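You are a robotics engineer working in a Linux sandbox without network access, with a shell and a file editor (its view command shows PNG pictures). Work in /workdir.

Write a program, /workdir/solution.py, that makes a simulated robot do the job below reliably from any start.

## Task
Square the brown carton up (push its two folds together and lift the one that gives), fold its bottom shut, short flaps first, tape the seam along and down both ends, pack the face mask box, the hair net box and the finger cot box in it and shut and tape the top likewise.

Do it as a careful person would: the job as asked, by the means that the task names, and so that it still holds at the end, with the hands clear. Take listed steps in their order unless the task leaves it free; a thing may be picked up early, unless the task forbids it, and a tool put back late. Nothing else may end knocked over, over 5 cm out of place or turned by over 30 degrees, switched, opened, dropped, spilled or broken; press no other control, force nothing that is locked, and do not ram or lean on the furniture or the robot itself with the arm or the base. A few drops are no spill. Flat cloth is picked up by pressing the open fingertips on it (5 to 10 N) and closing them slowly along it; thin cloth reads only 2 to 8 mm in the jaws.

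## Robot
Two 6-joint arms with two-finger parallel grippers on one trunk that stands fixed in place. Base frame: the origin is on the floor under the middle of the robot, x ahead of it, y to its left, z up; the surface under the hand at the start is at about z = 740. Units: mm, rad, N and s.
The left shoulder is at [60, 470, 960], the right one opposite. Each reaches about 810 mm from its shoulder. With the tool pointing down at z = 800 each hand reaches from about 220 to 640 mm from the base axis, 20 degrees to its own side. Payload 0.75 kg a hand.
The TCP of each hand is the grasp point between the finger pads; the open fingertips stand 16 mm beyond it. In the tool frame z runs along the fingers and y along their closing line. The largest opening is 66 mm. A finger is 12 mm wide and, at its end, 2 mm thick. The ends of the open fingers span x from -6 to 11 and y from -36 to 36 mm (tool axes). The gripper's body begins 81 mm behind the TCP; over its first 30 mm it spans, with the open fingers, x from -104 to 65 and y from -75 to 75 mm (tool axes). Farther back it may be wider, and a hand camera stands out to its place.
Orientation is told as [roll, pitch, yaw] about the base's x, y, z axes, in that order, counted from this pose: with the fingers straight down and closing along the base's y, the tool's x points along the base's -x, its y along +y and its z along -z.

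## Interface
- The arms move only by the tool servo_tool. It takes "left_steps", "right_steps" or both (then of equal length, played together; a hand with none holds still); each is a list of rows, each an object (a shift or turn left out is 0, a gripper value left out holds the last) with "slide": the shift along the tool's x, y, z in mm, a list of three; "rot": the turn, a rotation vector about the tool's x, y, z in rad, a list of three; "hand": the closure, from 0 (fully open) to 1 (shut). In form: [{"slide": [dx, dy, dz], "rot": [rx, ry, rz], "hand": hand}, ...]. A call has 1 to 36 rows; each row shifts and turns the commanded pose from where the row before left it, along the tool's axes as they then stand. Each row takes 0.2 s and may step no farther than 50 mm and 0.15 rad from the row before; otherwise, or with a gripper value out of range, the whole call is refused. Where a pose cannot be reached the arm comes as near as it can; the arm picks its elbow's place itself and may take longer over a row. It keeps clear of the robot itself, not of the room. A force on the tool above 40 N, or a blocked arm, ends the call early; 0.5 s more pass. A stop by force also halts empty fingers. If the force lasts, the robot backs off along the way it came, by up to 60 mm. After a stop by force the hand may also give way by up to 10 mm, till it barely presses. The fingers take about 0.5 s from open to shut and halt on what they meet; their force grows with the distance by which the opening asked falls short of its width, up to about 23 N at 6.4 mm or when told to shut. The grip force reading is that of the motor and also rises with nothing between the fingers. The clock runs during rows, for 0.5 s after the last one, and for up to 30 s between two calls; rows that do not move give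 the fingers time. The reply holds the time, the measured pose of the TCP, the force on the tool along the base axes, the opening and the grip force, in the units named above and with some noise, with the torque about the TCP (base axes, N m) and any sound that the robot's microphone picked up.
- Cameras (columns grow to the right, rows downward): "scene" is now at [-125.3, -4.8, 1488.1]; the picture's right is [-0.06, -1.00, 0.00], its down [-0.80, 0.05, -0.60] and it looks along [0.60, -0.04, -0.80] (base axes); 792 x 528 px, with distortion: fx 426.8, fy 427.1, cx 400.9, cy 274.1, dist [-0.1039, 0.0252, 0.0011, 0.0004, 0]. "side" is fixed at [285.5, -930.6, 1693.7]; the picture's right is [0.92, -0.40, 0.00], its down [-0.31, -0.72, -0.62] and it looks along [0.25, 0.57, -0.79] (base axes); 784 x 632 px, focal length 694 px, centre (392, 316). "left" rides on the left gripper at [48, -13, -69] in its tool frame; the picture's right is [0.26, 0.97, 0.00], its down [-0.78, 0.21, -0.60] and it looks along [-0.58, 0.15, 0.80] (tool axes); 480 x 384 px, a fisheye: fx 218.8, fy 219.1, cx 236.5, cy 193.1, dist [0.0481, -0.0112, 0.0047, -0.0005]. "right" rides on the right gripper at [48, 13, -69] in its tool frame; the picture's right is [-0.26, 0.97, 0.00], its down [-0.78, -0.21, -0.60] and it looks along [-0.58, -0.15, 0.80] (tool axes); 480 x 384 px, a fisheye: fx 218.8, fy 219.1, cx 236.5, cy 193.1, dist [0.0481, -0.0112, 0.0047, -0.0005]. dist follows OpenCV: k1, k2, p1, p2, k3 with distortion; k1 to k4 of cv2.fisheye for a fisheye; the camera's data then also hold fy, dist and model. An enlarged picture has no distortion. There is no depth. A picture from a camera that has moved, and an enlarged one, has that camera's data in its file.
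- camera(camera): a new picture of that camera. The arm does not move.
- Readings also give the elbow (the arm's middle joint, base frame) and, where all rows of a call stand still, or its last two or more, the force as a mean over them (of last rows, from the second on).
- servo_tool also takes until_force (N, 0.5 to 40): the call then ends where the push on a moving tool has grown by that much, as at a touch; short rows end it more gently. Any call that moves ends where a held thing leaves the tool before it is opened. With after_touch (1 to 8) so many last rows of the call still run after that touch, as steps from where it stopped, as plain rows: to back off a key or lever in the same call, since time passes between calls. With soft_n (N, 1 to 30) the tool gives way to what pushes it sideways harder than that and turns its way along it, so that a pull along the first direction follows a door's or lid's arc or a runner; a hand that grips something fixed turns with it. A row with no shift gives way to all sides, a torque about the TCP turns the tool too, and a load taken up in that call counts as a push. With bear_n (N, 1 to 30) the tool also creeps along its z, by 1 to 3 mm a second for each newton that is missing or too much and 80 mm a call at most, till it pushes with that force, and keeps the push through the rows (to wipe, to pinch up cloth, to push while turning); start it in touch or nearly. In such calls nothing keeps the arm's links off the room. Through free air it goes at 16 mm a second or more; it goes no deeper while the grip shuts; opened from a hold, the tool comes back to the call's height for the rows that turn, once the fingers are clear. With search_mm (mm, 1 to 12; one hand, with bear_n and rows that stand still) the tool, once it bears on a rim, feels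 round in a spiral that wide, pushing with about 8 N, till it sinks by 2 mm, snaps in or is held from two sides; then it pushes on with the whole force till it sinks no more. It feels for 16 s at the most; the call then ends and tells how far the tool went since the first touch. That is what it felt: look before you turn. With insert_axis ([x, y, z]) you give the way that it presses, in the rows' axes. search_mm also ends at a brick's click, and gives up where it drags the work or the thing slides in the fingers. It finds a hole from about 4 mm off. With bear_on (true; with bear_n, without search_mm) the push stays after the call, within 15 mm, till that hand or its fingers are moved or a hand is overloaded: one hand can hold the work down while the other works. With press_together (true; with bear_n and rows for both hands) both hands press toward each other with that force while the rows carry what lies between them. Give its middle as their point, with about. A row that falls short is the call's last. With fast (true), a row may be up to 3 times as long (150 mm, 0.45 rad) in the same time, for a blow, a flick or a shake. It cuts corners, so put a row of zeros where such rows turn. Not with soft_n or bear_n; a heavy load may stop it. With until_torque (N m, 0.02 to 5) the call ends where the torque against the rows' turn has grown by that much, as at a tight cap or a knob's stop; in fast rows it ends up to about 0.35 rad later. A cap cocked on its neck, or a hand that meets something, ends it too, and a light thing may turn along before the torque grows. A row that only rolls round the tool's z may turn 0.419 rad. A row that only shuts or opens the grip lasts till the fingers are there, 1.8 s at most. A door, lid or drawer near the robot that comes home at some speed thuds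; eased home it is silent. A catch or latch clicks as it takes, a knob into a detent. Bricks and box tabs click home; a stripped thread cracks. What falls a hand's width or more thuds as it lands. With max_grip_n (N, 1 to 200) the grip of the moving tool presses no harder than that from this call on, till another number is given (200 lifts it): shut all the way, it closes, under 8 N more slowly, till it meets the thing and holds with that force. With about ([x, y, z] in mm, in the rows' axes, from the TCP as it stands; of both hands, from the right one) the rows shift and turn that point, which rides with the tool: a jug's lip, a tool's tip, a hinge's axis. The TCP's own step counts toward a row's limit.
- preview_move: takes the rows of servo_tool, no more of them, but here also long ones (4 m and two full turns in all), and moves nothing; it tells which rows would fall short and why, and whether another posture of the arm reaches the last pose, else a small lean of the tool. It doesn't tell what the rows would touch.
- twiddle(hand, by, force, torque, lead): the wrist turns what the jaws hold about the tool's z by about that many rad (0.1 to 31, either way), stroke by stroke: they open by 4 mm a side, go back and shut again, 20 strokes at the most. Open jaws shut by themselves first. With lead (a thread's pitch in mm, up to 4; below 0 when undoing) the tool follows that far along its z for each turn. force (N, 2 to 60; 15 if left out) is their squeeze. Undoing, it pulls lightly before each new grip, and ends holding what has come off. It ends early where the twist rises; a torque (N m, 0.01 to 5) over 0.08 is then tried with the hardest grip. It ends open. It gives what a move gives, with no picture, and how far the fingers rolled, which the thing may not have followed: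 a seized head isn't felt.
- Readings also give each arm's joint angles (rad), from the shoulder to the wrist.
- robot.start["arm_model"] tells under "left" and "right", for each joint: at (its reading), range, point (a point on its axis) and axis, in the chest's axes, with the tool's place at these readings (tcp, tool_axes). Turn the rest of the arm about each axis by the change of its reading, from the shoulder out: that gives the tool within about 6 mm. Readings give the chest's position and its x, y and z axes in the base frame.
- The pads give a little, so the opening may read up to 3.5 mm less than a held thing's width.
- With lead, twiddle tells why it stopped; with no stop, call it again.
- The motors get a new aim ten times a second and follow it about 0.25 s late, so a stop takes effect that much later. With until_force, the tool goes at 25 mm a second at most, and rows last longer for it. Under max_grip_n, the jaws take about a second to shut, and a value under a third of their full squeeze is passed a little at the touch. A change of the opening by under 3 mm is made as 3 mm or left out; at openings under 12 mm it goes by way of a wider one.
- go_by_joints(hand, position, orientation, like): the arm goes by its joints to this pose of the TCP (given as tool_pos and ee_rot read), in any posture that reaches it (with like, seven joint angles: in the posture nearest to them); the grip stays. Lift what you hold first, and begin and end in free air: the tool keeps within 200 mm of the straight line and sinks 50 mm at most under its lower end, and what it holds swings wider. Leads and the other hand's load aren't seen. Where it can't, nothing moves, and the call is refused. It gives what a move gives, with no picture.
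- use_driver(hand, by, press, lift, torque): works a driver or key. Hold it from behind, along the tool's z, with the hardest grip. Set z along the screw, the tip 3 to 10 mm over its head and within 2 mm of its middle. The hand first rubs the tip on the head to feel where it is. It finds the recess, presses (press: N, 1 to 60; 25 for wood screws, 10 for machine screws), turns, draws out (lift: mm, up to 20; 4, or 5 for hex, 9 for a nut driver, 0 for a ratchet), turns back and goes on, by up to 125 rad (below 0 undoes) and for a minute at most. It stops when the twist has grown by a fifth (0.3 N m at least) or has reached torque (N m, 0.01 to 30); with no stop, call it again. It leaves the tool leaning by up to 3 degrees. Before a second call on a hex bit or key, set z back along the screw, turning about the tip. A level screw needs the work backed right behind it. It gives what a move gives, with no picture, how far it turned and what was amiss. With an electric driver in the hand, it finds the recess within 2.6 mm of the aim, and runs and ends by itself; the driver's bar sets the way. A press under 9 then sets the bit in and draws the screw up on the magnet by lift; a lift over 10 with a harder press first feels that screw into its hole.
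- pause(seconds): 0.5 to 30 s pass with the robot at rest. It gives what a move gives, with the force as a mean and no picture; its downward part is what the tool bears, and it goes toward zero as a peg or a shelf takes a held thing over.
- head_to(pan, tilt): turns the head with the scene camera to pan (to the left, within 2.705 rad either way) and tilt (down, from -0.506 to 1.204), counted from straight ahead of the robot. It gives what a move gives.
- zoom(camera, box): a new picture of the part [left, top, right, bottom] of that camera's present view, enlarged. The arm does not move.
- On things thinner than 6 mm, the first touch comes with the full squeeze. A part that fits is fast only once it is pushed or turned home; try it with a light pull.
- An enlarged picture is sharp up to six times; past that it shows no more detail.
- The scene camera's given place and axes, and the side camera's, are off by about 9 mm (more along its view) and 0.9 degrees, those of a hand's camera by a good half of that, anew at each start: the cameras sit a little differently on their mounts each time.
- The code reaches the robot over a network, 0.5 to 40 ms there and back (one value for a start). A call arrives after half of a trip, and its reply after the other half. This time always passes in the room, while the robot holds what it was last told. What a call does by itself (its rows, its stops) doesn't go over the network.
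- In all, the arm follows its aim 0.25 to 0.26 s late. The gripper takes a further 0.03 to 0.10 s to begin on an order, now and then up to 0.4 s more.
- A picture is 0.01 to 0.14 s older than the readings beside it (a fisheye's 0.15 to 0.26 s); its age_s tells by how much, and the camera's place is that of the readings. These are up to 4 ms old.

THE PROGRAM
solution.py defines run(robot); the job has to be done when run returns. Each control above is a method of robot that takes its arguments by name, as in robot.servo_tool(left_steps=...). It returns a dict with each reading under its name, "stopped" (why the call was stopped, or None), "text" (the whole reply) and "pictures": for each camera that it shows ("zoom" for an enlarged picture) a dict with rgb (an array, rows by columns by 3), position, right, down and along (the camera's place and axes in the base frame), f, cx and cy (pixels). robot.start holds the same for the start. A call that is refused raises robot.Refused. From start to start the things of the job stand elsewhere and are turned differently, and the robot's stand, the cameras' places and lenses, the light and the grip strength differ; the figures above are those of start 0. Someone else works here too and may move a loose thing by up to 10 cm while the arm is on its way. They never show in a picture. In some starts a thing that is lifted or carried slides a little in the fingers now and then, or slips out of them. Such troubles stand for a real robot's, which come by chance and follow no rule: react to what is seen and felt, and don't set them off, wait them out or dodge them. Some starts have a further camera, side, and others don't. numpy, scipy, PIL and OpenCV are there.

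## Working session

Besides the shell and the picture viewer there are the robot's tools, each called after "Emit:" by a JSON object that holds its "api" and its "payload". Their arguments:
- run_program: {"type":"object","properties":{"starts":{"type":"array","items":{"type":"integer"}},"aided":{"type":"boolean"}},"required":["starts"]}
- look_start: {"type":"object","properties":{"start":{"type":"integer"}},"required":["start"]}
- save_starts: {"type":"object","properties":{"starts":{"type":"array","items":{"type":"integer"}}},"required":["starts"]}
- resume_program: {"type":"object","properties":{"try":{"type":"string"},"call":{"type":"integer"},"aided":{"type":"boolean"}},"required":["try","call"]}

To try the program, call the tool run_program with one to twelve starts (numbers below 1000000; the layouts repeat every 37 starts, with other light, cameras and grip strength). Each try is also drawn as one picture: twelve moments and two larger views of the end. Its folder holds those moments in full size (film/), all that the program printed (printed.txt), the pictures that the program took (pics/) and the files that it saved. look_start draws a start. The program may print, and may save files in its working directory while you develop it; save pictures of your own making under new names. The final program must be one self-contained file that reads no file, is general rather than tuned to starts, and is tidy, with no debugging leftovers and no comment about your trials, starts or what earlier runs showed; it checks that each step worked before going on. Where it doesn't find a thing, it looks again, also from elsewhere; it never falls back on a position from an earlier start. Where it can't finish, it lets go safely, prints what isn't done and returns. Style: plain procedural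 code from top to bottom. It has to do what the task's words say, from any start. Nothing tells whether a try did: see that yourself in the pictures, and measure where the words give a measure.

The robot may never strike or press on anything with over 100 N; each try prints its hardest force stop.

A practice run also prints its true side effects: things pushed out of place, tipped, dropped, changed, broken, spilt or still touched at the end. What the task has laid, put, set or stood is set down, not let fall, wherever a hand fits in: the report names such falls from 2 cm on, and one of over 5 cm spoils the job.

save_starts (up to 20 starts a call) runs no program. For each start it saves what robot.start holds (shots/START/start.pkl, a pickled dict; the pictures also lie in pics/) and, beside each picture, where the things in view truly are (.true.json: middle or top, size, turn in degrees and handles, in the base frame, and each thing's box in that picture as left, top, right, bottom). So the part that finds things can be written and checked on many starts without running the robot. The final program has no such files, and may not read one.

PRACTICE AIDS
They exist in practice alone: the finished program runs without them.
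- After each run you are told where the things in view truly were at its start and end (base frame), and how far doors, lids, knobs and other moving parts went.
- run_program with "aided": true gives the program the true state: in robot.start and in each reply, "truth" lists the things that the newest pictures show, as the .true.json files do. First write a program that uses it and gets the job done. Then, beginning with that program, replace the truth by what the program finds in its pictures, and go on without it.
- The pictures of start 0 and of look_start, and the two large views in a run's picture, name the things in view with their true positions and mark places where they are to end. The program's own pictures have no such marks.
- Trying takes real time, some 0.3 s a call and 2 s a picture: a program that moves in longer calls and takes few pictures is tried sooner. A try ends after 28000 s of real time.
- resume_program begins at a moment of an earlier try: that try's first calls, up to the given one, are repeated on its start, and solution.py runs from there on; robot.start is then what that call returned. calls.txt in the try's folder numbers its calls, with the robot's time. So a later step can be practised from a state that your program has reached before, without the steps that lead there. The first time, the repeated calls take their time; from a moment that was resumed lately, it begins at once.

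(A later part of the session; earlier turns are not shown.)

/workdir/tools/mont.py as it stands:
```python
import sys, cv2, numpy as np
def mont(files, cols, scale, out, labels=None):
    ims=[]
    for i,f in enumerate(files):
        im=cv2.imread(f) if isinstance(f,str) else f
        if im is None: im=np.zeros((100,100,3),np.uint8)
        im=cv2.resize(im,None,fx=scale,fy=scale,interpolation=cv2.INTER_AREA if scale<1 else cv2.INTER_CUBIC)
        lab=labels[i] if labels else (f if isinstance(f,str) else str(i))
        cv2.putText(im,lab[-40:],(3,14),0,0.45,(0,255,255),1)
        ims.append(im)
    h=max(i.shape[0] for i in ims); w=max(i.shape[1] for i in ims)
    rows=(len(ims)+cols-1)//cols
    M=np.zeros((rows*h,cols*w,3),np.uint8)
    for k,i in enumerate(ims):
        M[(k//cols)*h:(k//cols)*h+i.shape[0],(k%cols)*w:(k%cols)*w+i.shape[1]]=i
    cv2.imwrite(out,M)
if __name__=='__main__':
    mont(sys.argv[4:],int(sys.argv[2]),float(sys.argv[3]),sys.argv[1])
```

```bash
cd /workdir && cat dev/s2.py dev/s3.py
```

```text
# ---------------------------------------------------------------- shutting one end

def on_flap(c, e, n, deg, r, off=0):
    """A point on the flap of the wall that faces n, folded in by deg: r from its crease and off above its middle plane."""
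    crease = c + n * 121.75 + Z * 47 if abs(n @ e) > 0.5 else c + n * 86.75 + Z * 51
    return crease + (Z * cos(deg) - n * sin(deg)) * r + (n * cos(deg) + Z * sin(deg)) * off


def swing_flap(hand, place, n, angles, newtons, most):
    """Pushes the flap of the wall that faces n through the angles, with more force where the hand lags behind."""
    for first, deg in zip(angles, angles[1:]):
        way = -n * cos(deg) - Z * sin(deg)
        go(hand, *[place(d) for d in np.linspace(first, deg, 3)], step=10, rest=1, push=way * newtons)
        for _ in range(4):
            lag = (aim(hand)[0] - pose(hand)[0]) @ way
            if lag < 5 or newtons >= most:
                break
            newtons = min(most, newtons + 0.25 * lag)
            go(hand, aim(hand), rest=1, push=way * newtons)
        newtons += 0.25 * min(lag, 0); note('swing %d %.1f lag %.0f' % (deg, newtons, lag))
        if lag > 15:
            raise Failed('a flap does not fold')


def caging(c, e, h, tilt=0, opening=3.5):
    """The right hand astride the back flap, its inner fingertip h above the crease."""
    a, M = np.cross(Z, e), turn(e, tilt)
    return in_line('right', on_flap(c, e, a, 0, 0) + e * 62 + M @ (Z * h - a * (opening / 2 - 1.75)), M @ -a)


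def fold_short_flaps(c, e, creased):
    """Folds both short flaps and leans the back flap over them. Ends with the right hand holding the back flap."""
    a = np.cross(Z, e)
    S['things']['carton'] = upright(c, e, (126, 90, 137))

    def right(deg, off):
        return tip(on_flap(c, e, e, deg, np.interp(deg, (0, 45), (62, 70)), off) - a * 52, turn(e, -22) @ lean(e, np.interp(deg, (0, 90), (30, 0))))

    def left(deg, off, across=-8):
        return reaching('left', on_flap(c, e, -e, deg, 56 + 8 * (across > 0), off) + a * across, 50)

    pinch = tip(on_flap(c, e, -a, 0, 61) - e * 60, lean(-e, 40))
    travel('left', backed(pinch, 70), grip=30)
    travel('right', shifted(right(0, 40), Z * 30), grip=0)
    go('left', backed(pinch, 40))
    settle('left')
    go('left', pinch, step=10, rest=1)
    jaws('left', 0, max_grip_n=200); note('pinched', ['left'])
    go('right', right(0, 15))
    swing_flap('right', lambda deg: right(deg, 5), e, (0, 20, 50, 80, 108), 4, 9)
    go('right', *[right(d, 8) for d in (85, 65, 45)], step=20, push=NOTHING)
    go('right', (vec(*right(45, 8)[0][:2], caging(c, e, 102)[0][2]), lean(e, 0)), caging(c, e, 102), grip=30)
    settle('right')
    go('right', caging(c, e, 58), step=12, rest=1)
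    jaws('right', 0, max_grip_n=200); note('back', ['right'])
    jaws('left', 40)
    go('left', backed(pinch, 80))
    if not creased:
        go('left', left(0, 45, 0), left(0, 30, 50), left(0, 15, 50), grip=0)
        swing_flap('left', lambda deg: left(deg, 5, 50), -e, (0, 20, 50, 78), 3.5, 9)
        go('left', *[left(d, 8, 50) for d in (60, 40, 25)], step=20, push=NOTHING)
    go('left', shifted(left(30, 25), Z * 30 * creased), grip=16)
    go('left', left(30, 10))
    go('left', *[left(d, 4) for d in np.linspace(40, 92, 7)], step=12, rest=2, push=-Z * 6); note('left', ['left'])
    go('right', caging(c, e, 58, 0, 24), grip=30, rest=2)
    go('right', caging(c, e, -6, 0, 24), step=8, rest=2, push=-Z * 4); note('cage', ['right'])
    go('right', *[caging(c, e, -6, t, 24) for t in np.linspace(7, 56, 8)], spin=0.07, rest=1, push=-Z * 6); note('tilt', ['right'])
    go('left', left(80, 8), left(80, 15), shifted(left(80, 15), Z * 20), step=10, push=NOTHING)
    go('left', shifted(left(80, 15), Z * 90 - e * 120)); note('off')


def fold_long_flaps(c, e):
    """Brings the back flap down, then the front flap. Ends with the left fingers pressing on both."""
    a = np.cross(Z, e)

    def nip(deg, out=0):
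        return tip(on_flap(c, e, a, deg, 62) - e * (101 + out), frame(e, x=a * sin(deg) - Z * cos(deg)))

    def leaving(r):
        return in_line('right', on_flap(c, e, a, 43, r, -4) + e * 62, turn(e, 36) @ -a)

    def press(deg, off):
        return tip(on_flap(c, e, a, deg, 54, off) + e * 5, lean(-a, 0))

    def front(deg, off):
        return reaching('left', on_flap(c + slid, e, -a, deg, np.interp(deg, (40, 90), (70, 62)), off) + a * 31 - e * 72, 50)

    travel('left', nip(43, 70), grip=44)
    go('left', nip(43, 35))
    settle('left')
    go('left', nip(43), step=10, rest=1)
    jaws('left', 0); note('nip', ['left'])
    go('right', leaving(10), step=8, spin=0.08, push=NOTHING, grip=40)
    go('right', leaving(60), leaving(120), step=15); note('out')
    go('left', *[nip(d) for d in (50, 60, 70, 78)], spin=0.08, rest=2); note('rolled', ['left'])
    S['things']['carton'] = upright(c, e, (126, 90, 80))
    S['things']['flap'] = upright(c - a * 87 + Z * 94, e, (120, 10, 46))
    travel('right', shifted(press(80, 10), Z * 70))
    go('right', press(80, 15))
    settle('right')
    go('right', press(80, 2), step=6, rest=1, push=-Z * 5); note('on', ['right'])
    jaws('left', 10)
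    go('left', nip(78, 40), step=10)
    go('right', press(90, 2), step=6, rest=1, push=-Z * 17); note('down', ['right'])
    slid = (pose('right')[0] - aim('right')[0]) * vec(1, 1, 0)
    go('left', nip(60, 80))
    travel('left', shifted(front(0, 28), Z * 30 - e * 100), grip=60)
    go('left', shifted(front(0, 28), Z * 30 - e * 75), front(0, 28))
    go('left', front(0, 6), step=10)
    swing_flap('left', lambda deg: front(deg, 2), -a, (0, 12, 30, 50, 70, 86), 6.5, 13)
    go('left', front(90, 2), rest=2, push=-Z * 16); note('straddle', ['left'])
    go('right', shifted(press(90, 2), Z * 60), step=10, push=NOTHING); note('away')
    del S['things']['flap']
    S['things']['carton'] = upright(vec(*c[:2], TABLE), e, (126, 90, c[2] + 55 - TABLE))

# ---------------------------------------------------------------- the tape gun

ROLLER, BALANCE, PIVOT = vec(105, -57, 0), vec(-60, -12, 0), vec(0, 0, 8)
GUN = vec((0, 0, 0, 62), (60, -40, 0, 36), (105, -50, 0, 30), (-70, -27, 0, 20))


def gun_in_hand(grip):
    """The gun's hub and axes in the tool's frame. A grip is the spot of the handle under the pads,
    the fingers' angle to the handle, and two angles of play."""
    axes = lean(-X, 90 - grip[3]).T @ turn(Z, grip[4]) @ turn(X, grip[5])
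    return PIVOT - axes @ grip[:3], axes


def hold_gun(grip):
    hub, axes = gun_in_hand(grip)
    S['grip'], S['load']['right'], S['point']['right'] = grip, (0.45, hub + axes @ BALANCE), hub + axes @ ROLLER
    S['held']['right'] = np.column_stack([hub + GUN[:, :3] @ axes.T, GUN[:, 3]])


def find_held_gun():
    """Measures how the gun sits in the right hand."""
    def placed(grip):
        hub, axes = gun_in_hand(grip)
        return p + R @ hub, R @ axes

    p, R = pose('right')
    pic, tried = look(around(gun_solids(*placed(S['grip'])), 50)), []
    for deg in (0, -12, 12, -26, 26):
        tried.append(fit(pic, gun_in(pic), lambda x: drawn(pic, gun_solids(*placed(x))), S['grip'] * (1, 0, 1, 1, 0, 0) + (0, -27, 0, deg, 0, 0),
                         (10, 4, 4, 6, 1.2, 2), (48, 24, 12, 6, 3), lambda x: drawn(pic, gun_covers(*placed(x)))))
        if tried[-1][2] < 0.35:
            break
    grip, _, bad = min(tried, key=lambda t: t[2]); gun_note(pic, grip, bad, placed)
    if bad > 0.6:
        raise Failed('the tape gun cannot be seen in the hand')
    hold_gun(grip)


def over_gun(hub, u, spot, dip, deg):
    """The hand's pose when the gun, gripped so, points down by dip with its nose on the table."""
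    v, nose = np.cross(Z, u), vec(117, 0, -29)
    G = turn(v, dip) @ np.column_stack([u, v, Z])
    return tip(hub + u * (117 - 1.2 * min(dip, 45)) - Z * 29 + G @ (spot - nose), lean(-u, 90 - deg - dip), PIVOT)


def take_gun():
    """Lifts the gun by its handle so lightly that it swings nose down, then grips it hard."""
    spot = vec(-110, -27, 1)
    hub, u = hovering(find_gun, lambda hub, u: travel('right', backed(over_gun(hub, u, spot, 0, 85), 90), grip=56, rest=2), 'right', ['right'])
    at = over_gun(hub, u, spot, 0, 85)
    go('right', backed(at, 45))
    settle('right')
    go('right', at, step=10, rest=1)
    settle('right')
    jaws('right', 0, max_grip_n=8); note('gripped', ['right'])
    if not 15 < width('right') < 30:
        raise Failed('the tape gun was missed')
    for name in gun_blocks(S['place']['tape gun']):
        del S['things'][name]
    hold_gun(vec(*spot, 40, 0, 0))
    go('right', *[over_gun(hub, u, spot, dip, 85 - dip * 1.3) for dip in (15, 30, 45, 60, 75)], step=12)
    hold_gun(vec(*spot - X * 14, -44, 0, 0))
    p, R = aim('right')
    go('right', (p + Z * 50, R), (p + Z * 50, lean(-u, 52)), step=12, spin=0.06, rest=2)
    jaws('right', 0, max_grip_n=200); note('hard', ['right'])
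    find_held_gun()


def put_gun(place):
    """Stands the gun on its nose and lowers it on its side."""
    find_held_gun()
    hub, u, spot, deg = lying_gun(place)[0], heading(place[2]), S['grip'][:3], S['grip'][3]
    go('right', shifted(over_gun(hub, u, spot, 80, deg), Z * 90), shifted(over_gun(hub, u, spot, 66, deg), Z * 25), step=25, spin=0.08)
    go('right', over_gun(hub, u, spot, 66, deg), step=6); note('nose', ['right'])
    unload('right')
    go('right', *[over_gun(hub, u, spot, dip, np.interp(dip, (0, 66), (88, deg))) for dip in (55, 45, 30, 15, 5)], step=12, spin=0.08)
    go('right', shifted(over_gun(hub, u, spot, 0, 88), -Z * 2), step=5, rest=2); note('laid', ['right'])
    jaws('right', 56)
    go('right', backed(aim('right'), 90), step=15)
    S['things'].update(gun_blocks(place))
    S['place']['tape gun'] = vec(*place)


def gun_at(c, e, s, h, dip):
    """The right hand's pose with the roller s along the seam and h above it, the handle leaning ahead by dip."""
    u, w = -Z * cos(dip) - e * sin(dip), np.cross(Z, e)
    G = np.column_stack([u, np.cross(w, u), w])
    hub, axes = gun_in_hand(S['grip'])
    return c + e * s + Z * (52.75 + h) - G @ (ROLLER + axes.T @ hub), G @ axes.T


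def stroke(c, e, start, end, dip, push, rips):
    """Rolls tape from start to end, and again with more force until enough of it was heard to rip off the roll."""
    off = -unit(vec(push @ e, push[2])) * 24
    S['heard'] = []
    for more in (1, 1.3, 1.6):
        go('right', gun_at(c, e, *(start + off), dip), step=12, rest=1); gnote(c, e, start + off)
        go('right', gun_at(c, e, *start, dip), step=6, rest=2, push=push * more); gnote(c, e, start)
        go('right', gun_at(c, e, *end, dip), step=4, rest=1); gnote(c, e, end)
        laid = ' '.join(S['heard']).split('snap')[-1].count('rip')
        go('right', gun_at(c, e, *(end + off), dip), step=8, push=NOTHING)
        if laid >= rips:
            return
    raise Failed('the tape does not stick')


def brace(c, e):
    """Moves the left fingertips from the seam to the near corner of the back flap and presses there."""
    a = np.cross(Z, e)
    at = tip(c - e * 88 + a * 58 + Z * 55, lean(-e * cos(40) + a * sin(40), 50))
    go('left', shifted(aim('left'), Z * 30), step=8, push=NOTHING); note('L up')
    travel('left', shifted(at, Z * 25), grip=32)
    settle('left')
    go('left', at, step=6, rest=2, push=-Z * 22); note('brace', ['left'])


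def carry_gun(c, e, *stations, step=25):
    go('right', *[gun_at(c, e, *s) for s in stations], step=step, spin=0.08, rest=2)


def tack(c, e):
    """Joins the long flaps by a short strip, so that the left hand can leave the seam."""
    carry_gun(c, e, (240, 50, 20), (-35, 55, 45))
    find_held_gun()
    stroke(c, e, vec(-40, 4), vec(95, 4), 45, -Z * 5, 4)


def lay_strip(c, e):
    """Lays one strip up the left wall, along the seam and down the right wall, while the left hand keeps the carton from sliding."""
    carry_gun(c, e, (60, 130, 30))
    find_held_gun()
    brace(c, e)
    carry_gun(c, e, (-100, 70, 0), (-165, 45, -8))
    find_held_gun()
    carry_gun(c, e, (-165, -30, -8), step=15)
    stroke(c, e, vec(-124, -32), vec(-124, -2), -8, e * 7.5, 2)
    carry_gun(c, e, (-155, -2, -8), (-150, 34, 0), step=12)
    stroke(c, e, vec(-104, 11), vec(126, 11), 10, -Z * 5, 8)
    carry_gun(c, e, (130, 42, 30), (145, 42, 84), step=20)
    find_held_gun()
    carry_gun(c, e, (160, 25, 84), step=12)
    stroke(c, e, vec(136, 2), vec(136, -32), 84, -e * 5.5, 2)
    carry_gun(c, e, (240, -10, 50), (260, 40, 20), step=20)
    go('left', shifted(aim('left'), Z * 40), step=10, push=NOTHING)


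def tape_run(pic, start, along, across, length):
    """The share of a line on the carton on which the picture shows tape."""
    P = start + np.arange(6, length, 4)[:, None, None] * along + np.arange(-64, 65, 4)[:, None] * across
    colour = np.log(sampled(pic, pic['smooth'], P) + 5)
    middle, sides = np.median(colour[:, 13:20], 1), [np.median(colour[:, k:k + 5], 1) for k in (0, 28)]
    unlike = np.min([np.linalg.norm(middle - side, axis=1) for side in sides], axis=0); tape_note(pic, P, unlike)
    return np.mean(unlike > 0.12)


def is_taped(c, e):
    """Looks whether tape lies along the seam and down both end walls."""
    a, top = np.cross(Z, e), c + Z * 53
    park(*HANDS)
    runs = [tape_run(look(corners(upright(top, e, (130, 95, 5)))), top - e * 120, e, a, 236)]
    for h in HANDS:
        n = -e * SIDE[h]
        travel(h, tip(top + n * 225 + Z * 50, lean(n, 55)), grip=66, rest=3)
        runs.append(tape_run(hand_look(h), top + n * 123.5 - Z * 6, -Z, a, 36))
    return min(runs) > 0.8


def seal(z, gun_place):
    """Tapes the shut end, on which the left hand presses, and lays the gun down."""
    for again in range(3):
        c, e, _, _ = find_standing(z, [90] * 4, free=['right'])
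        take_gun()
        if not again:
            tack(c, e)
        lay_strip(c, e)
        put_gun(gun_place)
        if is_taped(c, e) or True:
            return
    raise Failed('the tape does not lie along the seam and down both ends')
```

```bash
cd /workdir && cat dev/s4.py dev/t1.py mk.sh tools/dry.py tools/dry_more.py tools/all.sh tools/res.py
```

```text
# ---------------------------------------------------------------- turning over and packing

def flipping_rolls(hand):
    """The right hand rolls the carton either way round, while it spins on the left fingertips."""
    if hand == 'left':
        return [lambda e, t: lean(-e, 82)]
    return [lambda e, t, way=way: turn(e, way * 180 * (1 - t)) @ lean(e, 99 - 18 * t) for way in (-1, 1)]


def flipping_stations(c, e, c2, e2):
    return turning_stations(vec(*c[:2], BOTTOM_UP - 24), e, vec(*c2[:2], UPRIGHT + 24), e2, 915)


def gun_rest(table, home, c, e):
    """A place for the gun, its home if that will do, where it is not in the way of turning the carton over."""
    def cost(place):
        return np.linalg.norm(place_change(home, place) * (1, 1, 2)) / 1500 + 0.05 * (place is not home)

    def merit(place):
        hub, axes = lying_gun(place)
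        S['things'].update(gun_blocks(place))
        yield 1 if place is home or on_table(table, [hub + axes @ vec(*p, 0) for p in ((-130, -50), (0, -80), (120, -90), (60, 60))]) else -9
        yield best_roll('right', flipping_rolls('right'), flipping_stations(c, e, c, e)[::2])[0] / 0.9
        yield slack('right', [over_gun(hub, axes[:, 0], vec(-120, -27, 0), *s) for s in ((0, 85), (40, 20), (75, -44))])[0] / 0.15

    place = best_of([home] + [(x, y, 0) for x in range(400, 561, 20) for y in range(-680, -440, 20)], cost, merit); plan_note('gun', place, cost, merit)
    S['things'].update(gun_blocks(home))
    return place


def flip(c2, e2):
    """Turns the carton on its taped bottom."""
    park(*HANDS)
    c, e, _, _ = find_standing(BOTTOM_UP, [90] * 4)
    S['things']['carton'] = upright(vec(*c[:2], TABLE), e, (126, 90, 190))
    move([aim('left')], [aim('right')], grip={'left': 0, 'right': 60})
    turn_over({h: flipping_rolls(h) for h in HANDS}, flipping_stations(c, e, c2, e2))
    S['things']['carton'], S['place']['carton'] = upright(vec(*c2[:2], UPRIGHT), e2, (126, 90, 140)), vec(*c2[:2], azimuth(e2))


def hold_box(hand, name, centre, axes):
    """Notes where a box is in a hand's own frame; axes has its length, width and height as columns."""
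    p, R = pose(hand)
    S['box'] = R.T @ (centre - p), R.T @ axes
    S['held'][hand] = np.array([np.r_[R.T @ (centre + axes[:, 0] * k * (BOXES[name][0] / 2 - 22) - p), 36] for k in (-1, 0, 1)])


def box_at(centre, axes):
    """The pose of the hand that has the box, for the box to be at a place."""
    R = axes @ S['box'][1].T
    return centre - R @ S['box'][0], R


def box_grip(name, b, d):
    """The left hand's pose on one end of a box, leaning outward, which leaves the other end to the right hand."""
    grips = [(b + n * 29 + Z * 4, lean(n, tilt)) for tilt in (52, 45, 35) for n in (d, -d)]
    eases = [min(0.8, ease('left', [shifted(g, Z * up) for up in (70, 0)], 66, ('table', 'tray', name))[0]) for g in grips]; say('grips', np.round(eases, 1))
    return grips[int(np.argmax(eases - np.arange(6) // 2 * 0.1))]


def pick_box(name):
    def hover(b, d):
        enter('left', [shifted(box_grip(name, b, d), Z * up) for up in (70, 0)], grip=66, rest=3)

    b, d = hovering(lambda **options: find_box(name, **options), hover, 'left')
    n = d * np.sign(d @ aim('left')[1][:, 0])
    at = b + n * 29 + Z * 4, frame(aim('left')[1][:, 2] - np.cross(Z, n) * (aim('left')[1][:, 2] @ np.cross(Z, n)), x=n)
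    go('left', shifted(at, Z * 45))
    settle('left')
    go('left', at, step=10, rest=1)
    settle('left')
    jaws('left', 0, max_grip_n=10); bnote('gripped', name, 'left')
    if width('left') < 28:
        raise Failed('the %s box was missed' % name)
    del S['things'][name]
    hold_box('left', name, b + np.cross(Z, n) * ((pose('left')[0] - b) @ np.cross(Z, n)), level(n))
    go('left', shifted(at, Z * 90), step=15); bnote('lifted', name, 'left')


def find_held_box(name, hand, pic):
    """Measures where a box is that a hand holds; returns its middle and axes."""
    def placed(x):
        return p + R @ S['box'][0] + axes @ x[:3], axes @ rotm(np.radians(x[3:]))

    def draw(x):
        return drawn(pic, [corners(slab(placed(x)[0], placed(x)[1].T, BOXES[name] / 2))])

    p, R = pose(hand)
    axes = R @ S['box'][1]
    x, _, bad = fit(pic, box_in(pic, name), draw, np.zeros(6), (8, 8, 6, 2, 5, 2)); held_note(name, pic, draw(x), x, bad, placed(x)[0])
    return placed(x * (bad < 0.6))


def hand_over(name):
    """Shows the box to the right hand, which takes it by its free end."""
    def taking(back):
        return centre + axes @ vec(-27 - back, 0, 6 + back * 0.65), axes @ lean(X, 0)

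    centre, axes = vec(390, 10, 950), turn(X, 18) @ level(Y)
    travel('left', box_at(centre, axes))
    travel('right', taking(75), grip=66)
    settle(*HANDS)
    drive({'right': [S['q']['right']] * 2})
    centre, seen_axes = find_held_box(name, 'left', hand_look('right'))
    go('right', taking(40))
    settle('right'); bnote('shown', name, 'left')
    go('right', taking(0), step=10, rest=1)
    settle('right')
    jaws('right', 0, max_grip_n=10); bnote('both', name, 'right')
    if width('right') < 28:
        raise Failed('the right hand missed the %s box' % name)
    hold_box('right', name, centre + axes[:, 1] * ((pose('right')[0] - centre) @ axes[:, 1]), seen_axes)
    unload('left')
    jaws('left', 66)
    go('left', backed(aim('left'), 110), step=20); bnote('taken', name, 'right')


def stow(name, c, e, along, floor):
    """Lowers the box in the right hand into the carton, at along from its middle and on what is floor high."""
    n = e * np.sign(along)

    def at(s, z):
        return box_at(c + n * s + Z * (z + BOXES[name][2] / 2 - 45), level(n))

    travel('right', at(40, 215))
    go('right', at(40, 130), step=15)
    settle('right'); bnote('over', name, 'right')
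    go('right', at(40, 100), at(abs(along), 90), at(abs(along), floor + 12), step=10); bnote('in', name, 'right')
    go('right', at(abs(along), floor - 2), step=4, rest=1); bnote('down', name, 'right')
    jaws('right', 66)
    unload('right')
    go('right', at(abs(along), floor + 45), at(40, 130), at(40, 200), step=15); bnote('left', name, 'right')


def pack():
    for name, along, floor in (('face mask', -50, 0), ('hair net', -52, 42), ('finger cot', 63, 0)):
        park(*HANDS)
        c, e, _, _ = find_standing(UPRIGHT, [0] * 4)
        pick_box(name)
        hand_over(name)
        stow(name, c, e, along, floor)
        park('right')
        look(corners(S['things']['carton']))

def prepare():
    S['things']['clutter'] = upright((450, 0, TABLE), X, (300, 900, 70))
    for h in HANDS:
        jump(h, joints(h))
    park(*HANDS)
    face_table()
    views = []
    survey(views)
    find_things()
    table = look(WHOLE_TABLE)
    S['work'] = work_place(table)
    lay_out(table, *S['work'])
    survey(views)
    find_things()
    S['work'] = work_place(table)
    S['shift'] = lay_out(table, *S['work'])
    S['home'] = S['place']['tape gun']
    S['rest'] = gun_rest(table, S['home'], *S['work'])


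def shut(z, creased):
    park(*HANDS)
    c, e, shear, flaps = find_standing(z, (42 * creased, 0, 0, 0))
    fold_short_flaps(c, e, creased)
    fold_long_flaps(c, e)
    park('right')


def test(robot):
    if 'STATE' in globals():
        restore(robot)
        exec(PATCH)
    else:
        begin(robot)
    stages = [prepare, lambda: lock_square(*square_up(S['shift'])), lambda: stand_up(*S['work']), lambda: shut(BOTTOM_UP, True),
              lambda: seal(BOTTOM_UP, S['rest']), lambda: flip(*S['work']), pack, lambda: shut(UPRIGHT, False), lambda: seal(UPRIGHT, S['home']), lambda: park(*HANDS)]
    first = S.get('stage', -1) + 1
    for S['stage'] in range(first, LAST_STAGE + 1):
        say(S.get('n', 0), 'MARK', S['stage'])
        stages[S['stage']]()


LAST_STAGE, PATCH = 9, ''
#!/bin/bash
cd /workdir; cat dev/base.py dev/v.py dev/f.py dev/cal.py dev/dbg.py dev/s1.py dev/s2.py dev/s3.py dev/s4.py "$@" > solution.py; python3 -m py_compile solution.py; python3 -m pyflakes solution.py 2>/dev/null | head
"""Kinematic dry run of solution.py: dry.py START | dry.py RUN CALL"""
import sys,pickle,glob,io,contextlib,os,traceback,numpy as np
from scipy.spatial.transform import Rotation
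N={'DRY':1}; exec(compile(open('/workdir/solution.py').read(),'solution.py','exec'),N)
os.chdir('/tmp')
class Fake:
    Refused=ValueError
    def __init__(s):
        s.truth=[]
        if len(sys.argv)>2:
            run=glob.glob('/workdir/runs/'+sys.argv[1]+'*')[0]; n=int(run.split('start')[-1])%37
            for l in pickle.load(open(run+'/log.pkl','rb')):
                if 'left_tool_pos' in l[0]: s.start=l[0]
                if l[0].get('truth'): s.truth=l[0]['truth']
                if pickle.loads(l[2])['n']==int(sys.argv[2]): break
            s.pics=pickle.load(open(f'/workdir/shots/{n}/start.pkl','rb'))['pictures']; s.sent=dict(pickle.loads(l[2])['sent'])
        else:
            s.start=pickle.load(open(f'/workdir/shots/{int(sys.argv[1])%37}/start.pkl','rb')); s.pics=s.start['pictures']; s.sent=None
            import json
            T={}
            for f in glob.glob(f'/workdir/shots/{int(sys.argv[1])%37}/pics/*.true.json'):
                for t in json.load(open(f))['things']: T[t['name']]=t
            s.truth=s.start['truth']=list(T.values())
        s.r={k:v for k,v in s.start.items() if k!='pictures'}; s.n=0; s.t=0; s.warned=set()
        if s.sent is None: s.sent={h:(np.array(s.r[h+'_tool_pos']),Rotation.from_euler('xyz',s.r[h+'_ee_rot']).as_matrix()@N['DOWN']) for h in N['HANDS']}
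    def reply(s,**k): s.n+=1; return dict(s.r,stopped=None,truth=s.truth,heard=', '.join(['rip']*9),**k)
    def warn(s,m):
        if (s.n,m[:12]) not in s.warned: s.warned.add((s.n,m[:12])); print('DRY call',N['S'].get('n',0)+1,m,file=sys.stderr)
    def clash(s,h,q):
        S=N['S']; q=q+S['bias'][h]+N['sag'](h,q); p,R=N['tool_at'](h,q); w=s.r[h+'_grip_width']/2
        parts={'finger':[(x,y*(w+t),z) for x,t,z in ((-3,2,16),(8,2,16),(-15,25,-35),(20,25,-35),(-26,10,-55),(30,10,-55)) for y in(-1,1)],
          'rail':[(x,y,z) for x in(-20,20) for y in(-75,0,75) for z in(-81,-106)],'bracket':[(x,y,z) for x in(-70,-112) for y in(-21,21) for z in(-100,-140)],
          'cam':[(65,y,z) for y in(-28,28) for z in(-75,-97)],'wrist':[(x,y,-200) for x in(-35,35) for y in(-35,35)]}
        for n,P in parts.items():
            P=p+np.array(P,float)@R.T
            if P[:,2].min()<(725 if n=='finger' else 742): s.warn('%s %s table %.0f'%(h[0],n,P[:,2].min()))
            for t in s.truth:
                if t['name'].endswith(' box') and t['centre'][2]<770:
                    d=P-np.array(t['centre']); a=np.radians(t.get('yaw',t.get('turn',0))); u=d[:,0]*np.cos(a)+d[:,1]*np.sin(a); v=-d[:,0]*np.sin(a)+d[:,1]*np.cos(a)
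                    if ((abs(u)<t['size'][0]/2)&(abs(v)<t['size'][1]/2)&(d[:,2]<t['size'][2]/2)).any(): s.warn('%s %s box'%(h[0],n))
    def servo_tool(s,**k):
        for h in N['HANDS']:
            rows=k.get(h+'_steps',[])
            for row in rows:
                p,R=s.sent[h]; p=p+R@np.array(row.get('slide',[0,0,0])); R=R@N['rotm'](row.get('rot',[0,0,0])); s.sent[h]=(p,R)
                q0=np.delete(s.r[h+'_joint angles'],2); q=N['arm_joints'](h,p,R,q0)
                if q is None: s.warn(h+' reach'); continue
                if (q<N['LIMITS'][:,0]).any() or (q>N['LIMITS'][:,1]).any(): s.warn(h+' limit %s'%q.round(2))
                if np.abs(q-q0).max()>.45: s.warn(h+' jump %s %s'%(q0.round(2),q.round(2)))
                s.r[h+'_joint angles']=list(np.insert(q,2,0)); s.r[h+'_tool_pos']=list(p); s.r[h+'_ee_rot']=list(Rotation.from_matrix(R@N['DOWN']).as_euler('xyz'))
                if 'hand' in row: s.r[h+'_grip_width']=66*(1-row['hand'])
                s.clash(h,q)
        s.t+=.5+.2*max(len(k.get(h+'_steps',[])) for h in N['HANDS'])
        return s.reply()
    def go_by_joints(s,hand,position,orientation,like):
        s.sent[hand]=(np.array(position),Rotation.from_euler('xyz',orientation).as_matrix()@N['DOWN']); s.r[hand+'_joint angles']=like
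        return s.servo_tool(**{hand+'_steps':[{}]})
    def camera(s,camera): return s.reply(pictures={camera:s.pics[camera]})
    def zoom(s,camera,box): return s.reply(pictures={'zoom':s.pics[camera]})
    def pause(s,**k): return s.reply()
    def head_to(s,**k): return s.reply()
f=Fake()
import json
lay=int(sys.argv[1])%37 if len(sys.argv)==2 else int(glob.glob('/workdir/runs/'+sys.argv[1]+'*')[0].split('start')[-1])%37
T={}
for g in glob.glob(f'/workdir/shots/{lay}/pics/*.true.json'):
    for t in json.load(open(g))['things']: T[t['name']]=t
S=N['S']; vec,unit,azimuth,heading=N['vec'],N['unit'],N['azimuth'],N['heading']
def locate(name,solids,seen_in,spread,rest=(),**k):
    if name not in S['place']:
        if name=='carton':
            lw,bw=vec(*T['brown carton left wall']['centre']),vec(*T['brown carton back wall']['centre']); x=(*(lw+unit(bw-lw)*120)[:2],azimuth(bw-lw))
        elif name=='tape gun':
            t=T.get('red tape gun') or {'centre':[373,-550,765],'handles':[[279,-567,769]]}; u=heading(azimuth(vec(*t['centre'])-t['handles'][0])-10.3)
            x=(*(vec(*t['handles'][0])+u*127.5+np.cross([0,0,1],u)*27)[:2],azimuth(u))
        else: x=(*T[name]['centre'][:2],T[name]['yaw'])
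        S['place'][name]=vec(*x)
    x=np.r_[S['place'][name],rest]; solids(x); return x
def find_things():
    N['find_gun'](); [N['find_box'](n) for n in N['BOXES']]; t=T.get('order tray') or dict(centre=[*T['hair net box']['centre'][:2],745],yaw=T['hair net box']['yaw'],size=[170,290,11])
    S['things']['tray']=N['upright'](t['centre'],heading(t['yaw']),vec(*t['size'])/2); S['things'].pop('clutter',None)
def survey(views): locate('carton',lambda x:0,0,0); N['find_flat']()
edge={12:330,19:300,33:295,4:280}.get(lay,200)
N.update(locate=locate,find_things=find_things,survey=survey,look=lambda p:None,face_table=lambda:0,on_table=lambda pic,P:all(p[0]-8>edge for p in P),log_reply=lambda r:S.update(n=S.get('n',0)+1))
if os.path.exists('/workdir/tools/dry_more.py'): exec(open('/workdir/tools/dry_more.py').read())
try:
    out=io.StringIO()
    with contextlib.redirect_stdout(out): N['run'](f)
    [print(l) for l in N['SAID'] if any(k in l for k in os.environ.get('SHOW','FAILED').split(','))]
    print('dry ok',f.n,'calls %.0f s'%f.t)
except Exception: print(''.join(traceback.format_exc().splitlines(True)[-9:])[-900:])
N.update(find_held_gun=lambda:0,tape_run=lambda *a:1,hand_look=lambda h:None,gnote=lambda *a:0,bnote=lambda *a:0,note=lambda *a:0)
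def fhb(name,hand,pic):
    p,R=N['pose'](hand); return p+R@S['box'][0],R@S['box'][1]
N['find_held_box']=fhb
w0=N['width']
def width(h):
    caller=sys._getframe(1).f_code.co_name
    return 22 if caller=='take_gun' else 45 if caller in('pick_box','hand_over') else w0(h)
N['width']=width
#!/bin/bash
# all.sh SHOW [layouts]: dry run on layouts
export SHOW=$1; shift
L=${@:-$(seq 0 36)}
printf '%s\n' $L | OMP_NUM_THREADS=1 xargs -P2 -I{} sh -c 'python3 /workdir/tools/dry.py {} > /tmp/dry_{}.txt 2>&1'
for n in $L; do echo "#$n $(awk '!s[substr($0,index($0," "))]++' /tmp/dry_$n.txt | cut -c1-${W:-110} | head -${H:-8} | tr '\n' '|')"; done
import sys,pickle,base64,subprocess,glob
run,call=sys.argv[1],int(sys.argv[2])
run=glob.glob('/workdir/runs/'+run+'*')[0]
L=pickle.load(open(run+'/log.pkl','rb'))
st=None
for i,l in enumerate(L):
    s=pickle.loads(l[2]) if len(l)>2 else {'aim':l[1],'n':i+1}
    if 'left_tool_pos' in l[0]: last=l[0]
    if s['n']==call: st=s; break
subprocess.run(['/workdir/mk.sh']+sys.argv[3:])
open('/workdir/solution.py','a').write('\nSTATE = %r\nLAST = %r\n'%(base64.b64encode(pickle.dumps(st)),base64.b64encode(pickle.dumps(last))))
print(run.split('/')[-1],call)
subprocess.run(['python3','/workdir/tools/dry.py',sys.argv[1],sys.argv[2]])
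```

```bash
cd /workdir && cat dev/dbg.py tools/rp.py tools/log.py
```

```text
import pickle, os, warnings
warnings.simplefilter('ignore')
LOG = []
np.set_printoptions(suppress=True, linewidth=200)
CAL = {11: {'left': ([-2.5, 3.5, 3.8, -.6, .4, 0], [-.76, .08, -.77, 1.17, 2.25, 2.62]), 'right': ([.3, .1, -8, -.1, .2, -.1], [-.15, -.21, .19, .71, -.04, -4.69])},
       36: {'left': ([5, -.9, -1.4, -.1, -.5, .1], [.33, .66, -.87, -.75, .37, -.86]), 'right': ([2.5, 4.1, -8.2, 0, -.4, 0], [.53, -.33, .62, -.02, -1.82, 2.93])},
       33: {'left': ([.4, 1.7, -4.4, .1, -.7, -.1], [-1.18, -.37, -.09, 3.51, .57, -.05]), 'right': ([-3, 5.2, 3.2, .6, -.2, .1], [2.34, -.94, 1.34, -5.34, -2.64, 1.6])}}


def use_cal(n):
    for h in HANDS:
        S['mount'][h], S['bias'][h] = vec(*CAL[n][h][0]), np.radians(CAL[n][h][1])
        resync(h)


def log_reply(r):
    S['n'] = S.get('n', 0) + 1
    LOG.append(({k: v for k, v in r.items() if k != 'pictures'}, None, pickle.dumps({k: v for k, v in S.items() if k not in ('robot', 'last', 'pics', 'truth', 'picture', 'known')})))
    if 'truth' in r:
        S['truth'] = r['truth']
        S.setdefault('known', {}).update({t['name']: t for t in r['truth']})
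    for x in r.get('text', '').split('\n'):
        if 'out of reach' in x:
            say('REACH', S['n'], x[:5], x[x.find('(row'):][:70])
    if r.get('stopped'):
        say('STOP', S['n'], r['stopped'])
    for k in r:
        if 'heard' in k or 'short' in k:
            say('[%s]' % (r[k] if k == 'heard' else k))


def snap(cam, box=None):
    r = take(S['robot'].camera(camera=cam) if box is None else S['robot'].zoom(camera=cam, box=[int(v) for v in box]))
    return r['pictures'][cam if box is None else 'zoom']


def truth(name=None):
    t = {x['name'].replace('brown carton ', ''): x for x in S.get('truth') or S['robot'].start.get('truth', [])}
    return t if name is None else t.get(name)


def angles():
    t = truth()
    return ' '.join('%s=%.0f' % (''.join(w[0] for w in n.split()[:2]), x['now']) for n, x in sorted(t.items()) if 'now' in x)


def st(tag, hands=HANDS):
    out = '%d %s' % (S.get('n', 0), tag)
    for h in hands:
        p, R = pose(h)
        out += ' | %s p%s e%s r%.1f F%s w%.0f' % (h[0], np.round(p).astype(int), np.round(p - aim(h)[0]).astype(int), np.degrees(np.linalg.norm(rotv(R @ aim(h)[1].T))), np.round(force(h)).astype(int), width(h))
    say(' '.join(out.split()).replace('[ ', '['))


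def save_log():
    pickle.dump(LOG, open('log.pkl', 'wb')); open('notes.txt', 'w').write('\n'.join(SAID) + '\n')


def view(c, half=170, cam='side'):
    if 'cam_' + cam not in S:
        S['cam_' + cam] = {k: v for k, v in (S['robot'].start.get('pictures', {}).get(cam) or snap(cam)).items() if k != 'rgb'}
    u = project(S['cam_' + cam], c)
    return snap(cam, [max(0, u[0] - half), max(0, u[1] - half * 0.8), min(784, u[0] + half), min(632 if cam == 'side' else 528, u[1] + half * 0.8)])


def restore(robot):
    import base64
    S.update(pickle.loads(base64.b64decode(STATE)))
    S['robot'], S['last'] = robot, robot.start
    if 'left_tool_pos' not in robot.start:
        S['last'] = pickle.loads(base64.b64decode(LAST))


def run(robot):
    try:
        test(robot)
    except Failed as why:
        print('FAILED', S.get('n'), why); say('FAILED', why)
    finally:
        save_log()



def true_carton():
    """Centre, axes (left to right, front to back, top to bottom), shear, flap angles from the truth."""
    t = truth()
    shear = next(t[n]['now'] if n != 'back wall' else 180 - t[n]['now'] for n in ('left wall', 'right wall', 'back wall') if n in t)
    d = vec(math.cos(math.radians(shear)), math.sin(math.radians(shear)), 0)
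    A, B = [], []
    for name, along, mid, half in (('front', X, -d * 85, 51), ('right', d, X * 120, 47), ('back', -X, d * 85, 51), ('left', -d, -X * 120, 47)):
        mid = mid + np.cross(along, Z) * 1.75
        if name + ' wall' in t:
            A.append(mid); B.append(t[name + ' wall']['centre'])
        for end, s in (('top', -1), ('bottom', 1)):
            if '%s %s flap' % (name, end) in t:
                A.append(mid + Z * s * half); B.append(t['%s %s flap' % (name, end)]['pivot'])
    A, B = np.array(A), np.array(B, float)
    R = Rotation.align_vectors(B - B.mean(0), A - A.mean(0))[0].as_matrix()
    return B.mean(0) - R @ A.mean(0), R, shear


def cs():
    c, R, shear = true_carton()
    t = truth()
    f = lambda end: '/'.join('%.0f' % t['%s %s flap' % (n, end)]['now'] if '%s %s flap' % (n, end) in t else '-' for n in ('left', 'right', 'front', 'back'))
    return 'c%s yaw%.0f e_z%.2f b%s sh%.0f B%s T%s' % (c.round().astype(int), math.degrees(math.atan2(R[1, 0], R[0, 0])), R[2, 0], R[:, 2].round(2), shear, f('bottom'), f('top'))


def short():
    s = cs()
    return s[:s.index('e_z')] + s[s.index('sh'):]


def stand():
    """Centre and level axes of the standing carton, e towards the right and a away from the robot."""
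    c, C, th = true_carton()
    e = unit(C[:, 0] * vec(1, 1, 0))
    e = e if e[1] < 0 else -e
    return c, e, np.cross(Z, e)


def note(tag, hands=()):
    try:
        s = short()
    except Exception:
        s = ''
    st(tag + ' ' + s, hands)



SAID = []


def say(*a):
    SAID.append(' '.join(' '.join(str(x) for x in a).split()).replace('[ ', '['))


def overlay(pic, shapes, seen=None, covers=[]):
    im = pic['rgb'][:, :, ::-1].copy(); m = pic['clear'] < .5; im[m] = im[m] // 4 * 3; im[m, 0] += 40
    if seen is not None:
        im[cv2.Canny(np.uint8(seen > .5) * 255, 50, 150) > 0] = (0, 0, 255)
    i, j, t, n = rim(shapes, covers); U = np.vstack(shapes)
    for u in U[i] + (U[j] - U[i]) * t:
        cv2.circle(im, np.int32(u * 8), 9, (0, 255, 0), -1, cv2.LINE_AA, 3)
    return im


def seen_note(name, eye, pic, solids, seen_in, x, bad, doubt):
    out = ''
    try:
        if name == 'carton':
            out = short()
        elif name.endswith('box'):
            out = 'err%s' % (x[:2] - truth(name)['centre'][:2]).round()
        elif name == 'tape gun':
            out = 'err%s' % (x[:2] + (level(heading(x[2])) @ vec(-33.5, -10, 0))[:2] - truth('red tape gun')['centre'][:2]).round()
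    except Exception:
        pass
    say(S['n'], 'SEEN', name, eye or '', np.round(x).astype(int), 'bad%.2f' % bad, 'd%.1f' % max(doubt[:2]), out)
    cv2.imwrite('ov_%03d_%s.jpg' % (S['n'], name.split()[0]), overlay(pic, drawn(pic, solids), seen_in(pic)))


def cal_note(x, views, sightings, misfit):
    say(S['n'], 'CAL', len(sightings), '/', len(views), 'rms%.2f' % np.sqrt(np.mean(misfit(x)[len(x):] ** 2)), 'scene', x[:6].round(1), 'L', x[12:18].round(1), 'R', x[24:30].round(1))


def plan_note(tag, place, cost, merit):
    say(S['n'], 'PLAN', tag, np.round(place).astype(int), 'cost%.2f' % cost(place), np.round([min(1, m) for m in merit(place)], 1))


def gun_state(g):
    o, M = g
    return 'th%.0f psi%.0f sp%s' % (math.degrees(math.atan2(-M[0, 0], M[2, 0])), math.degrees(math.asin(M[1, 0])), (M.T @ (PIVOT - o)).round().astype(int))


def gnote(c, e, st):
    try:
        (p, R), (o, M) = pose('right'), true_gun()
        B = np.array([e, np.cross(Z, e), Z])
        cc = true_carton()[0]
        say(S['n'], *np.round(st).astype(int), '>', *(B @ (p + R @ (o + M @ ROLLER) - cc - Z * 52.75)).round().astype(int), gun_state((o, M)).split(' sp')[0], 'c', *(B @ (cc - c)).round().astype(int)[:2])
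    except Exception:
        pass


def gun_note(pic, grip, bad, placed):
    out = ''
    try:
        (o, M), (o2, M2) = true_gun(), gun_in_hand(grip)
        out = 'true %s rollerr%s' % (gun_state((o, M)), (M.T @ (o2 + M2 @ ROLLER - o - M @ ROLLER)).round().astype(int))
    except Exception:
        pass
    say(S['n'], 'GUN', grip.round().astype(int), 'bad%.2f' % bad, out)
    cv2.imwrite('ov_%03d_gun.jpg' % S['n'], overlay(pic, drawn(pic, gun_solids(*placed(grip))), gun_in(pic), drawn(pic, gun_covers(*placed(grip)))))


def tape_note(pic, P, unlike):
    say(S['n'], 'TAPE', *(unlike * 100).astype(int)[::max(1, len(unlike) // 15)], 'min', int(unlike.min() * 100))
    im = pic['rgb'][:, :, ::-1].copy()
    for u in project(pic, P[:, [2, 16, 30]]).reshape(-1, 2):
        cv2.circle(im, np.int32(u), 1, (0, 255, 0), -1)
    cv2.imwrite('ov_%03d_tape.jpg' % S['n'], im)


def held_note(name, pic, shapes, x, bad, centre):
    t = truth(name + ' box')
    say(S['n'], 'HELD', name, x.round().astype(int), 'bad%.2f' % bad, 'err%s' % (centre - t['centre']).round() if t else '')
    cv2.imwrite('ov_%03d_held.jpg' % S['n'], overlay(pic, shapes, box_in(pic, name)))


def bnote(tag, name, hand):
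    t = truth(name + ' box')
    out = tag
    if t:
        p, R = pose(hand)
        out += ' b%s in%s' % (vec(*t['centre']).astype(int), (R.T @ (t['centre'] - p)).round().astype(int))
    try:
        out += ' ' + short()[:28]
    except Exception:
        pass
    say(S['n'], ' '.join(out.split()), 'F%s w%.0f' % (force(hand).round().astype(int), width(hand)))


def true_gun():
    t = truth('red tape gun')
    p, R = pose('right')
    d = unit(vec(*t['centre']) - t['handles'][0])
    w = unit(np.cross(d, R[:, 1]))
    u = turn(w, -10.25) @ d
    G = np.column_stack([u, np.cross(w, u), w])
    hub = (vec(*t['centre']) + t['handles'][0]) / 2 + G @ vec(80.5, 18.5, 0)
    return R.T @ (hub - p), R.T @ G
"""offline replay of pictures: exec this, then load(run, call) -> developed picture, with S as it was"""
import pickle,glob,json,os,sys,time
src=''.join(open('/workdir/dev/%s.py'%f).read() for f in ('base','v','f','cal','dbg','s1','s2','s3','s4')); exec(src)
exec(open('/workdir/tools/mont.py').read().split("if __name__")[0])
np.set_printoptions(suppress=True,linewidth=200,precision=2)
log_reply=lambda r:None
LOGS={}
def rundir(run): return glob.glob('/workdir/runs/'+run)[0] if glob.glob('/workdir/runs/'+run) else glob.glob('/workdir/runs/'+run+'*')[0]
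def state(run,call):
    d=rundir(run)
    if d not in LOGS: LOGS[d]=[(l[0],pickle.loads(l[2])) for l in pickle.load(open(d+'/log.pkl','rb'))]
    for r,s in LOGS[d]:
        if 'left_tool_pos' in r: last=r
        if 'truth' in r: tr=r['truth']
        if s['n']==call: break
    S.clear(); S.update(pickle.loads(pickle.dumps(s))); S['last']=last
    try: S['truth']=tr
    except NameError: pass
    return d
def rawpic(d,call):
    C=[int(l.split()[0]) for l in open(d+'/calls.txt') if l.split()[-1] in ('zoom','camera')]; f=sorted(glob.glob(d+'/pics/*.png'),key=lambda f:int(f.split('/')[-1].split('_')[0]))[C.index(call)-len(C)]; p=json.load(open(f[:-3]+'json')); p['rgb']=cv2.imread(f)[:,:,::-1].copy()
    for k in ('position','right','down','along'): p[k]=np.array(p[k],float)
    return f.split('_')[-1][:-4],p
class One:
    def __init__(s,k,p): s.r={'pictures':{k:p}}
    def zoom(s,**k): return s.r
    def camera(s,**k): return s.r
def load(run,call):
    d=state(run,call); k,p=rawpic(d,call); S['robot']=One(k,p)
    return look(WHOLE_TABLE) if k=='zoom' else hand_look(k)
def show(ims,cols=3,w=560,names=None):
    mont([cv2.resize(i,(w,int(w*i.shape[0]/i.shape[1])),interpolation=cv2.INTER_AREA) for i in ims],cols,1,'/workdir/view/m.png',names or ['']*len(ims))
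"""log.py RUN [first] : per call time, forces, carton angles"""
import sys,pickle,glob,numpy as np
run=glob.glob('/workdir/runs/'+sys.argv[1]+'*')[0]; first=int(sys.argv[2]) if len(sys.argv)>2 else 0; last=int(sys.argv[3]) if len(sys.argv)>3 else 9999
for l in pickle.load(open(run+'/log.pkl','rb')):
    r=l[0]; n=pickle.loads(l[2])['n']
    if not first<=n<=last or 'left_tool_pos' not in r: continue
    t={x['name'].replace('brown carton ',''):x for x in r.get('truth',[])}
    f=lambda end:'/'.join('%.0f'%t['%s %s flap'%(k,end)]['now'] if '%s %s flap'%(k,end) in t else '-' for k in('left','right','front','back'))
    i=lambda v:','.join('%.0f'%x for x in v)
    print(n,r.get('t'),'L',i(r['left_tool_pos']),'F',i(r['left_wrist_force']),'R',i(r['right_tool_pos']),'F',i(r['right_wrist_force']),'sh',t.get('left wall',t.get('right wall',{})).get('now'),'B',f('bottom'),'T',f('top'))
```

```bash
cd /workdir && sed -i 's/def locate(name,solids,seen_in,spread,rest=(),\*\*k)/def locate(name,solids,seen_in,spread=(),rest=(),**k)/' tools/dry.py && ./mk.sh dev/t1.py; time W=150 tools/all.sh 'FAILED,PLAN gun,grips,roll ' 0 11; nproc; free -g
```

```text
#0 DRY call 185 l finger box|DRY call 186 l finger box|DRY call 213 l finger box|DRY call 214 l finger box|DRY call 241 l finger box|DRY call 242 l finger box|4 PLAN gun [407 -540 0] cost0.00 [1. 0.7 1. ]|roll left 0 1.00|
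#11 DRY call 195 l finger box|DRY call 196 l finger box|DRY call 223 l finger box|DRY call 224 l finger box|DRY call 251 l finger box|DRY call 252 l finger box|14 PLAN gun [407 -540 0] cost0.00 [1. 0.7 1. ]|roll left 0 1.00|
2
               total        used        free      shared  buff/cache   available
Mem:               3           0           3           0           0           3
Swap:              0           0           0
real	0m6.501s
user	0m11.684s
sys	0m0.192s
```

```bash
cd /workdir && sed -i "s/if ((abs(u)<t\['size'\]\[0\]\/2)/if not(n=='finger' and w<20) and ((abs(u)<t['size'][0]\/2)/" tools/dry.py && time W=130 H=4 tools/all.sh 'FAILED' 
```

```text
#0 dry ok 376 calls 768 s|
#1 DRY call 182 right jump [-0.43 -0.38  2.25  0.39  0.25 -0.44] [-0.45 -0.42  2.38  0.93  0.13 -0.98]|DRY call 397 right jump [-0.43 -0.38  2.25  0.39  0.25 -0.44] [-0.45 -0.42  2.38  0.93  0.13 -0.98]|dry ok 408 calls 839 s|
#2 dry ok 378 calls 771 s|
#3 dry ok 384 calls 797 s|
#4 dry ok 388 calls 779 s|
#5 DRY call 37 l rail box|dry ok 397 calls 804 s|
#6 DRY call 169 right jump [-0.39 -0.23  2.11  0.63  0.27 -0.71] [-0.41 -0.26  2.25  1.23  0.19 -1.32]|DRY call 386 right jump [-0.39 -0.23  2.11  0.63  0.27 -0.71] [-0.41 -0.26  2.25  1.23  0.19 -1.32]|dry ok 397 calls 808 s|
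#7 dry ok 397 calls 804 s|
#8 DRY call 21 l rail box|DRY call 368 right jump [-0.14 -0.24  2.12  0.51  0.25 -0.57] [-0.15 -0.27  2.26  1.15  0.15 -1.22]|dry ok 379 calls 765 s|
#9 dry ok 393 calls 807 s|
#10 DRY call 49 l rail box|DRY call 50 l rail box|DRY call 51 l rail box|DRY call 53 l rail box|
#11 dry ok 385 calls 788 s|
#12 DRY call 186 r bracket table 742|dry ok 397 calls 809 s|
#13 dry ok 395 calls 808 s|
#14 dry ok 376 calls 770 s|
#15 dry ok 376 calls 769 s|
#16 dry ok 389 calls 796 s|
#17 dry ok 404 calls 829 s|
#18 DRY call 233 l finger box|DRY call 386 right jump [-0.12 -0.2   2.07  0.71  0.3  -0.81] [-0.14 -0.22  2.21  1.27  0.23 -1.38]|dry ok 397 calls 812 s|
#19 DRY call 8 l finger table 723|DRY call 9 l finger table 721|DRY call 10 l finger table 721|dry ok 389 calls 794 s|
#20 dry ok 394 calls 806 s|
#21 DRY call 267 l finger box|DRY call 267 l cam table 739|DRY call 268 l cam table 739|dry ok 403 calls 823 s|
#22 dry ok 386 calls 791 s|
#23 dry ok 399 calls 805 s|
#24 dry ok 397 calls 804 s|
#25 dry ok 412 calls 866 s|
#26 DRY call 23 left jump [0.95 0.89 1.38 1.13 0.23 0.22] [0.96 0.86 1.36 0.67 0.3  0.68]|DRY call 369 right jump [-0.11 -0.43  2.39 -0.59  0.09  0.62] [-0.11 -0.45  2.52  0.64 -0.12 -0.61]|FAILED the right hand cannot reach [298. -500. 839.] [-0.1 -0.32 2.71 3.05 -0.35 -2.98] [-0.10377823 -0.26621918 2.6977103 3.06837|dry ok 370 calls 731 s|
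#27 dry ok 404 calls 831 s|
#28 dry ok 378 calls 770 s|
#29 dry ok 383 calls 791 s|
#30 dry ok 383 calls 778 s|
#31 DRY call 8 l finger table 725|DRY call 9 l finger table 723|DRY call 10 l finger table 723|dry ok 394 calls 803 s|
#32 DRY call 168 right jump [-0.49 -0.52  2.46  1.19  0.35 -1.35] [-0.53 -0.54  2.58  1.63  0.39 -1.82]|DRY call 384 right jump [-0.49 -0.52  2.46  1.19  0.35 -1.35] [-0.53 -0.54  2.58  1.63  0.39 -1.82]|dry ok 395 calls 810 s|
#33 DRY call 160 right jump [-0.41  0.08  1.85  1.21  0.38 -1.39] [-0.44  0.07  1.98  1.65  0.4  -1.85]|DRY call 377 right jump [-0.41  0.08  1.85  1.21  0.38 -1.39] [-0.44  0.07  1.98  1.65  0.4  -1.85]|dry ok 388 calls 784 s|
#34 DRY call 39 l rail box|dry ok 396 calls 798 s|
#35 dry ok 397 calls 822 s|
#36 DRY call 250 l finger box|dry ok 387 calls 784 s|
real	3m12.657s
user	6m21.108s
sys	0m1.534s
```

```bash
cd /workdir && ./mk.sh dev/t1.py
```

```text
(no output)
```

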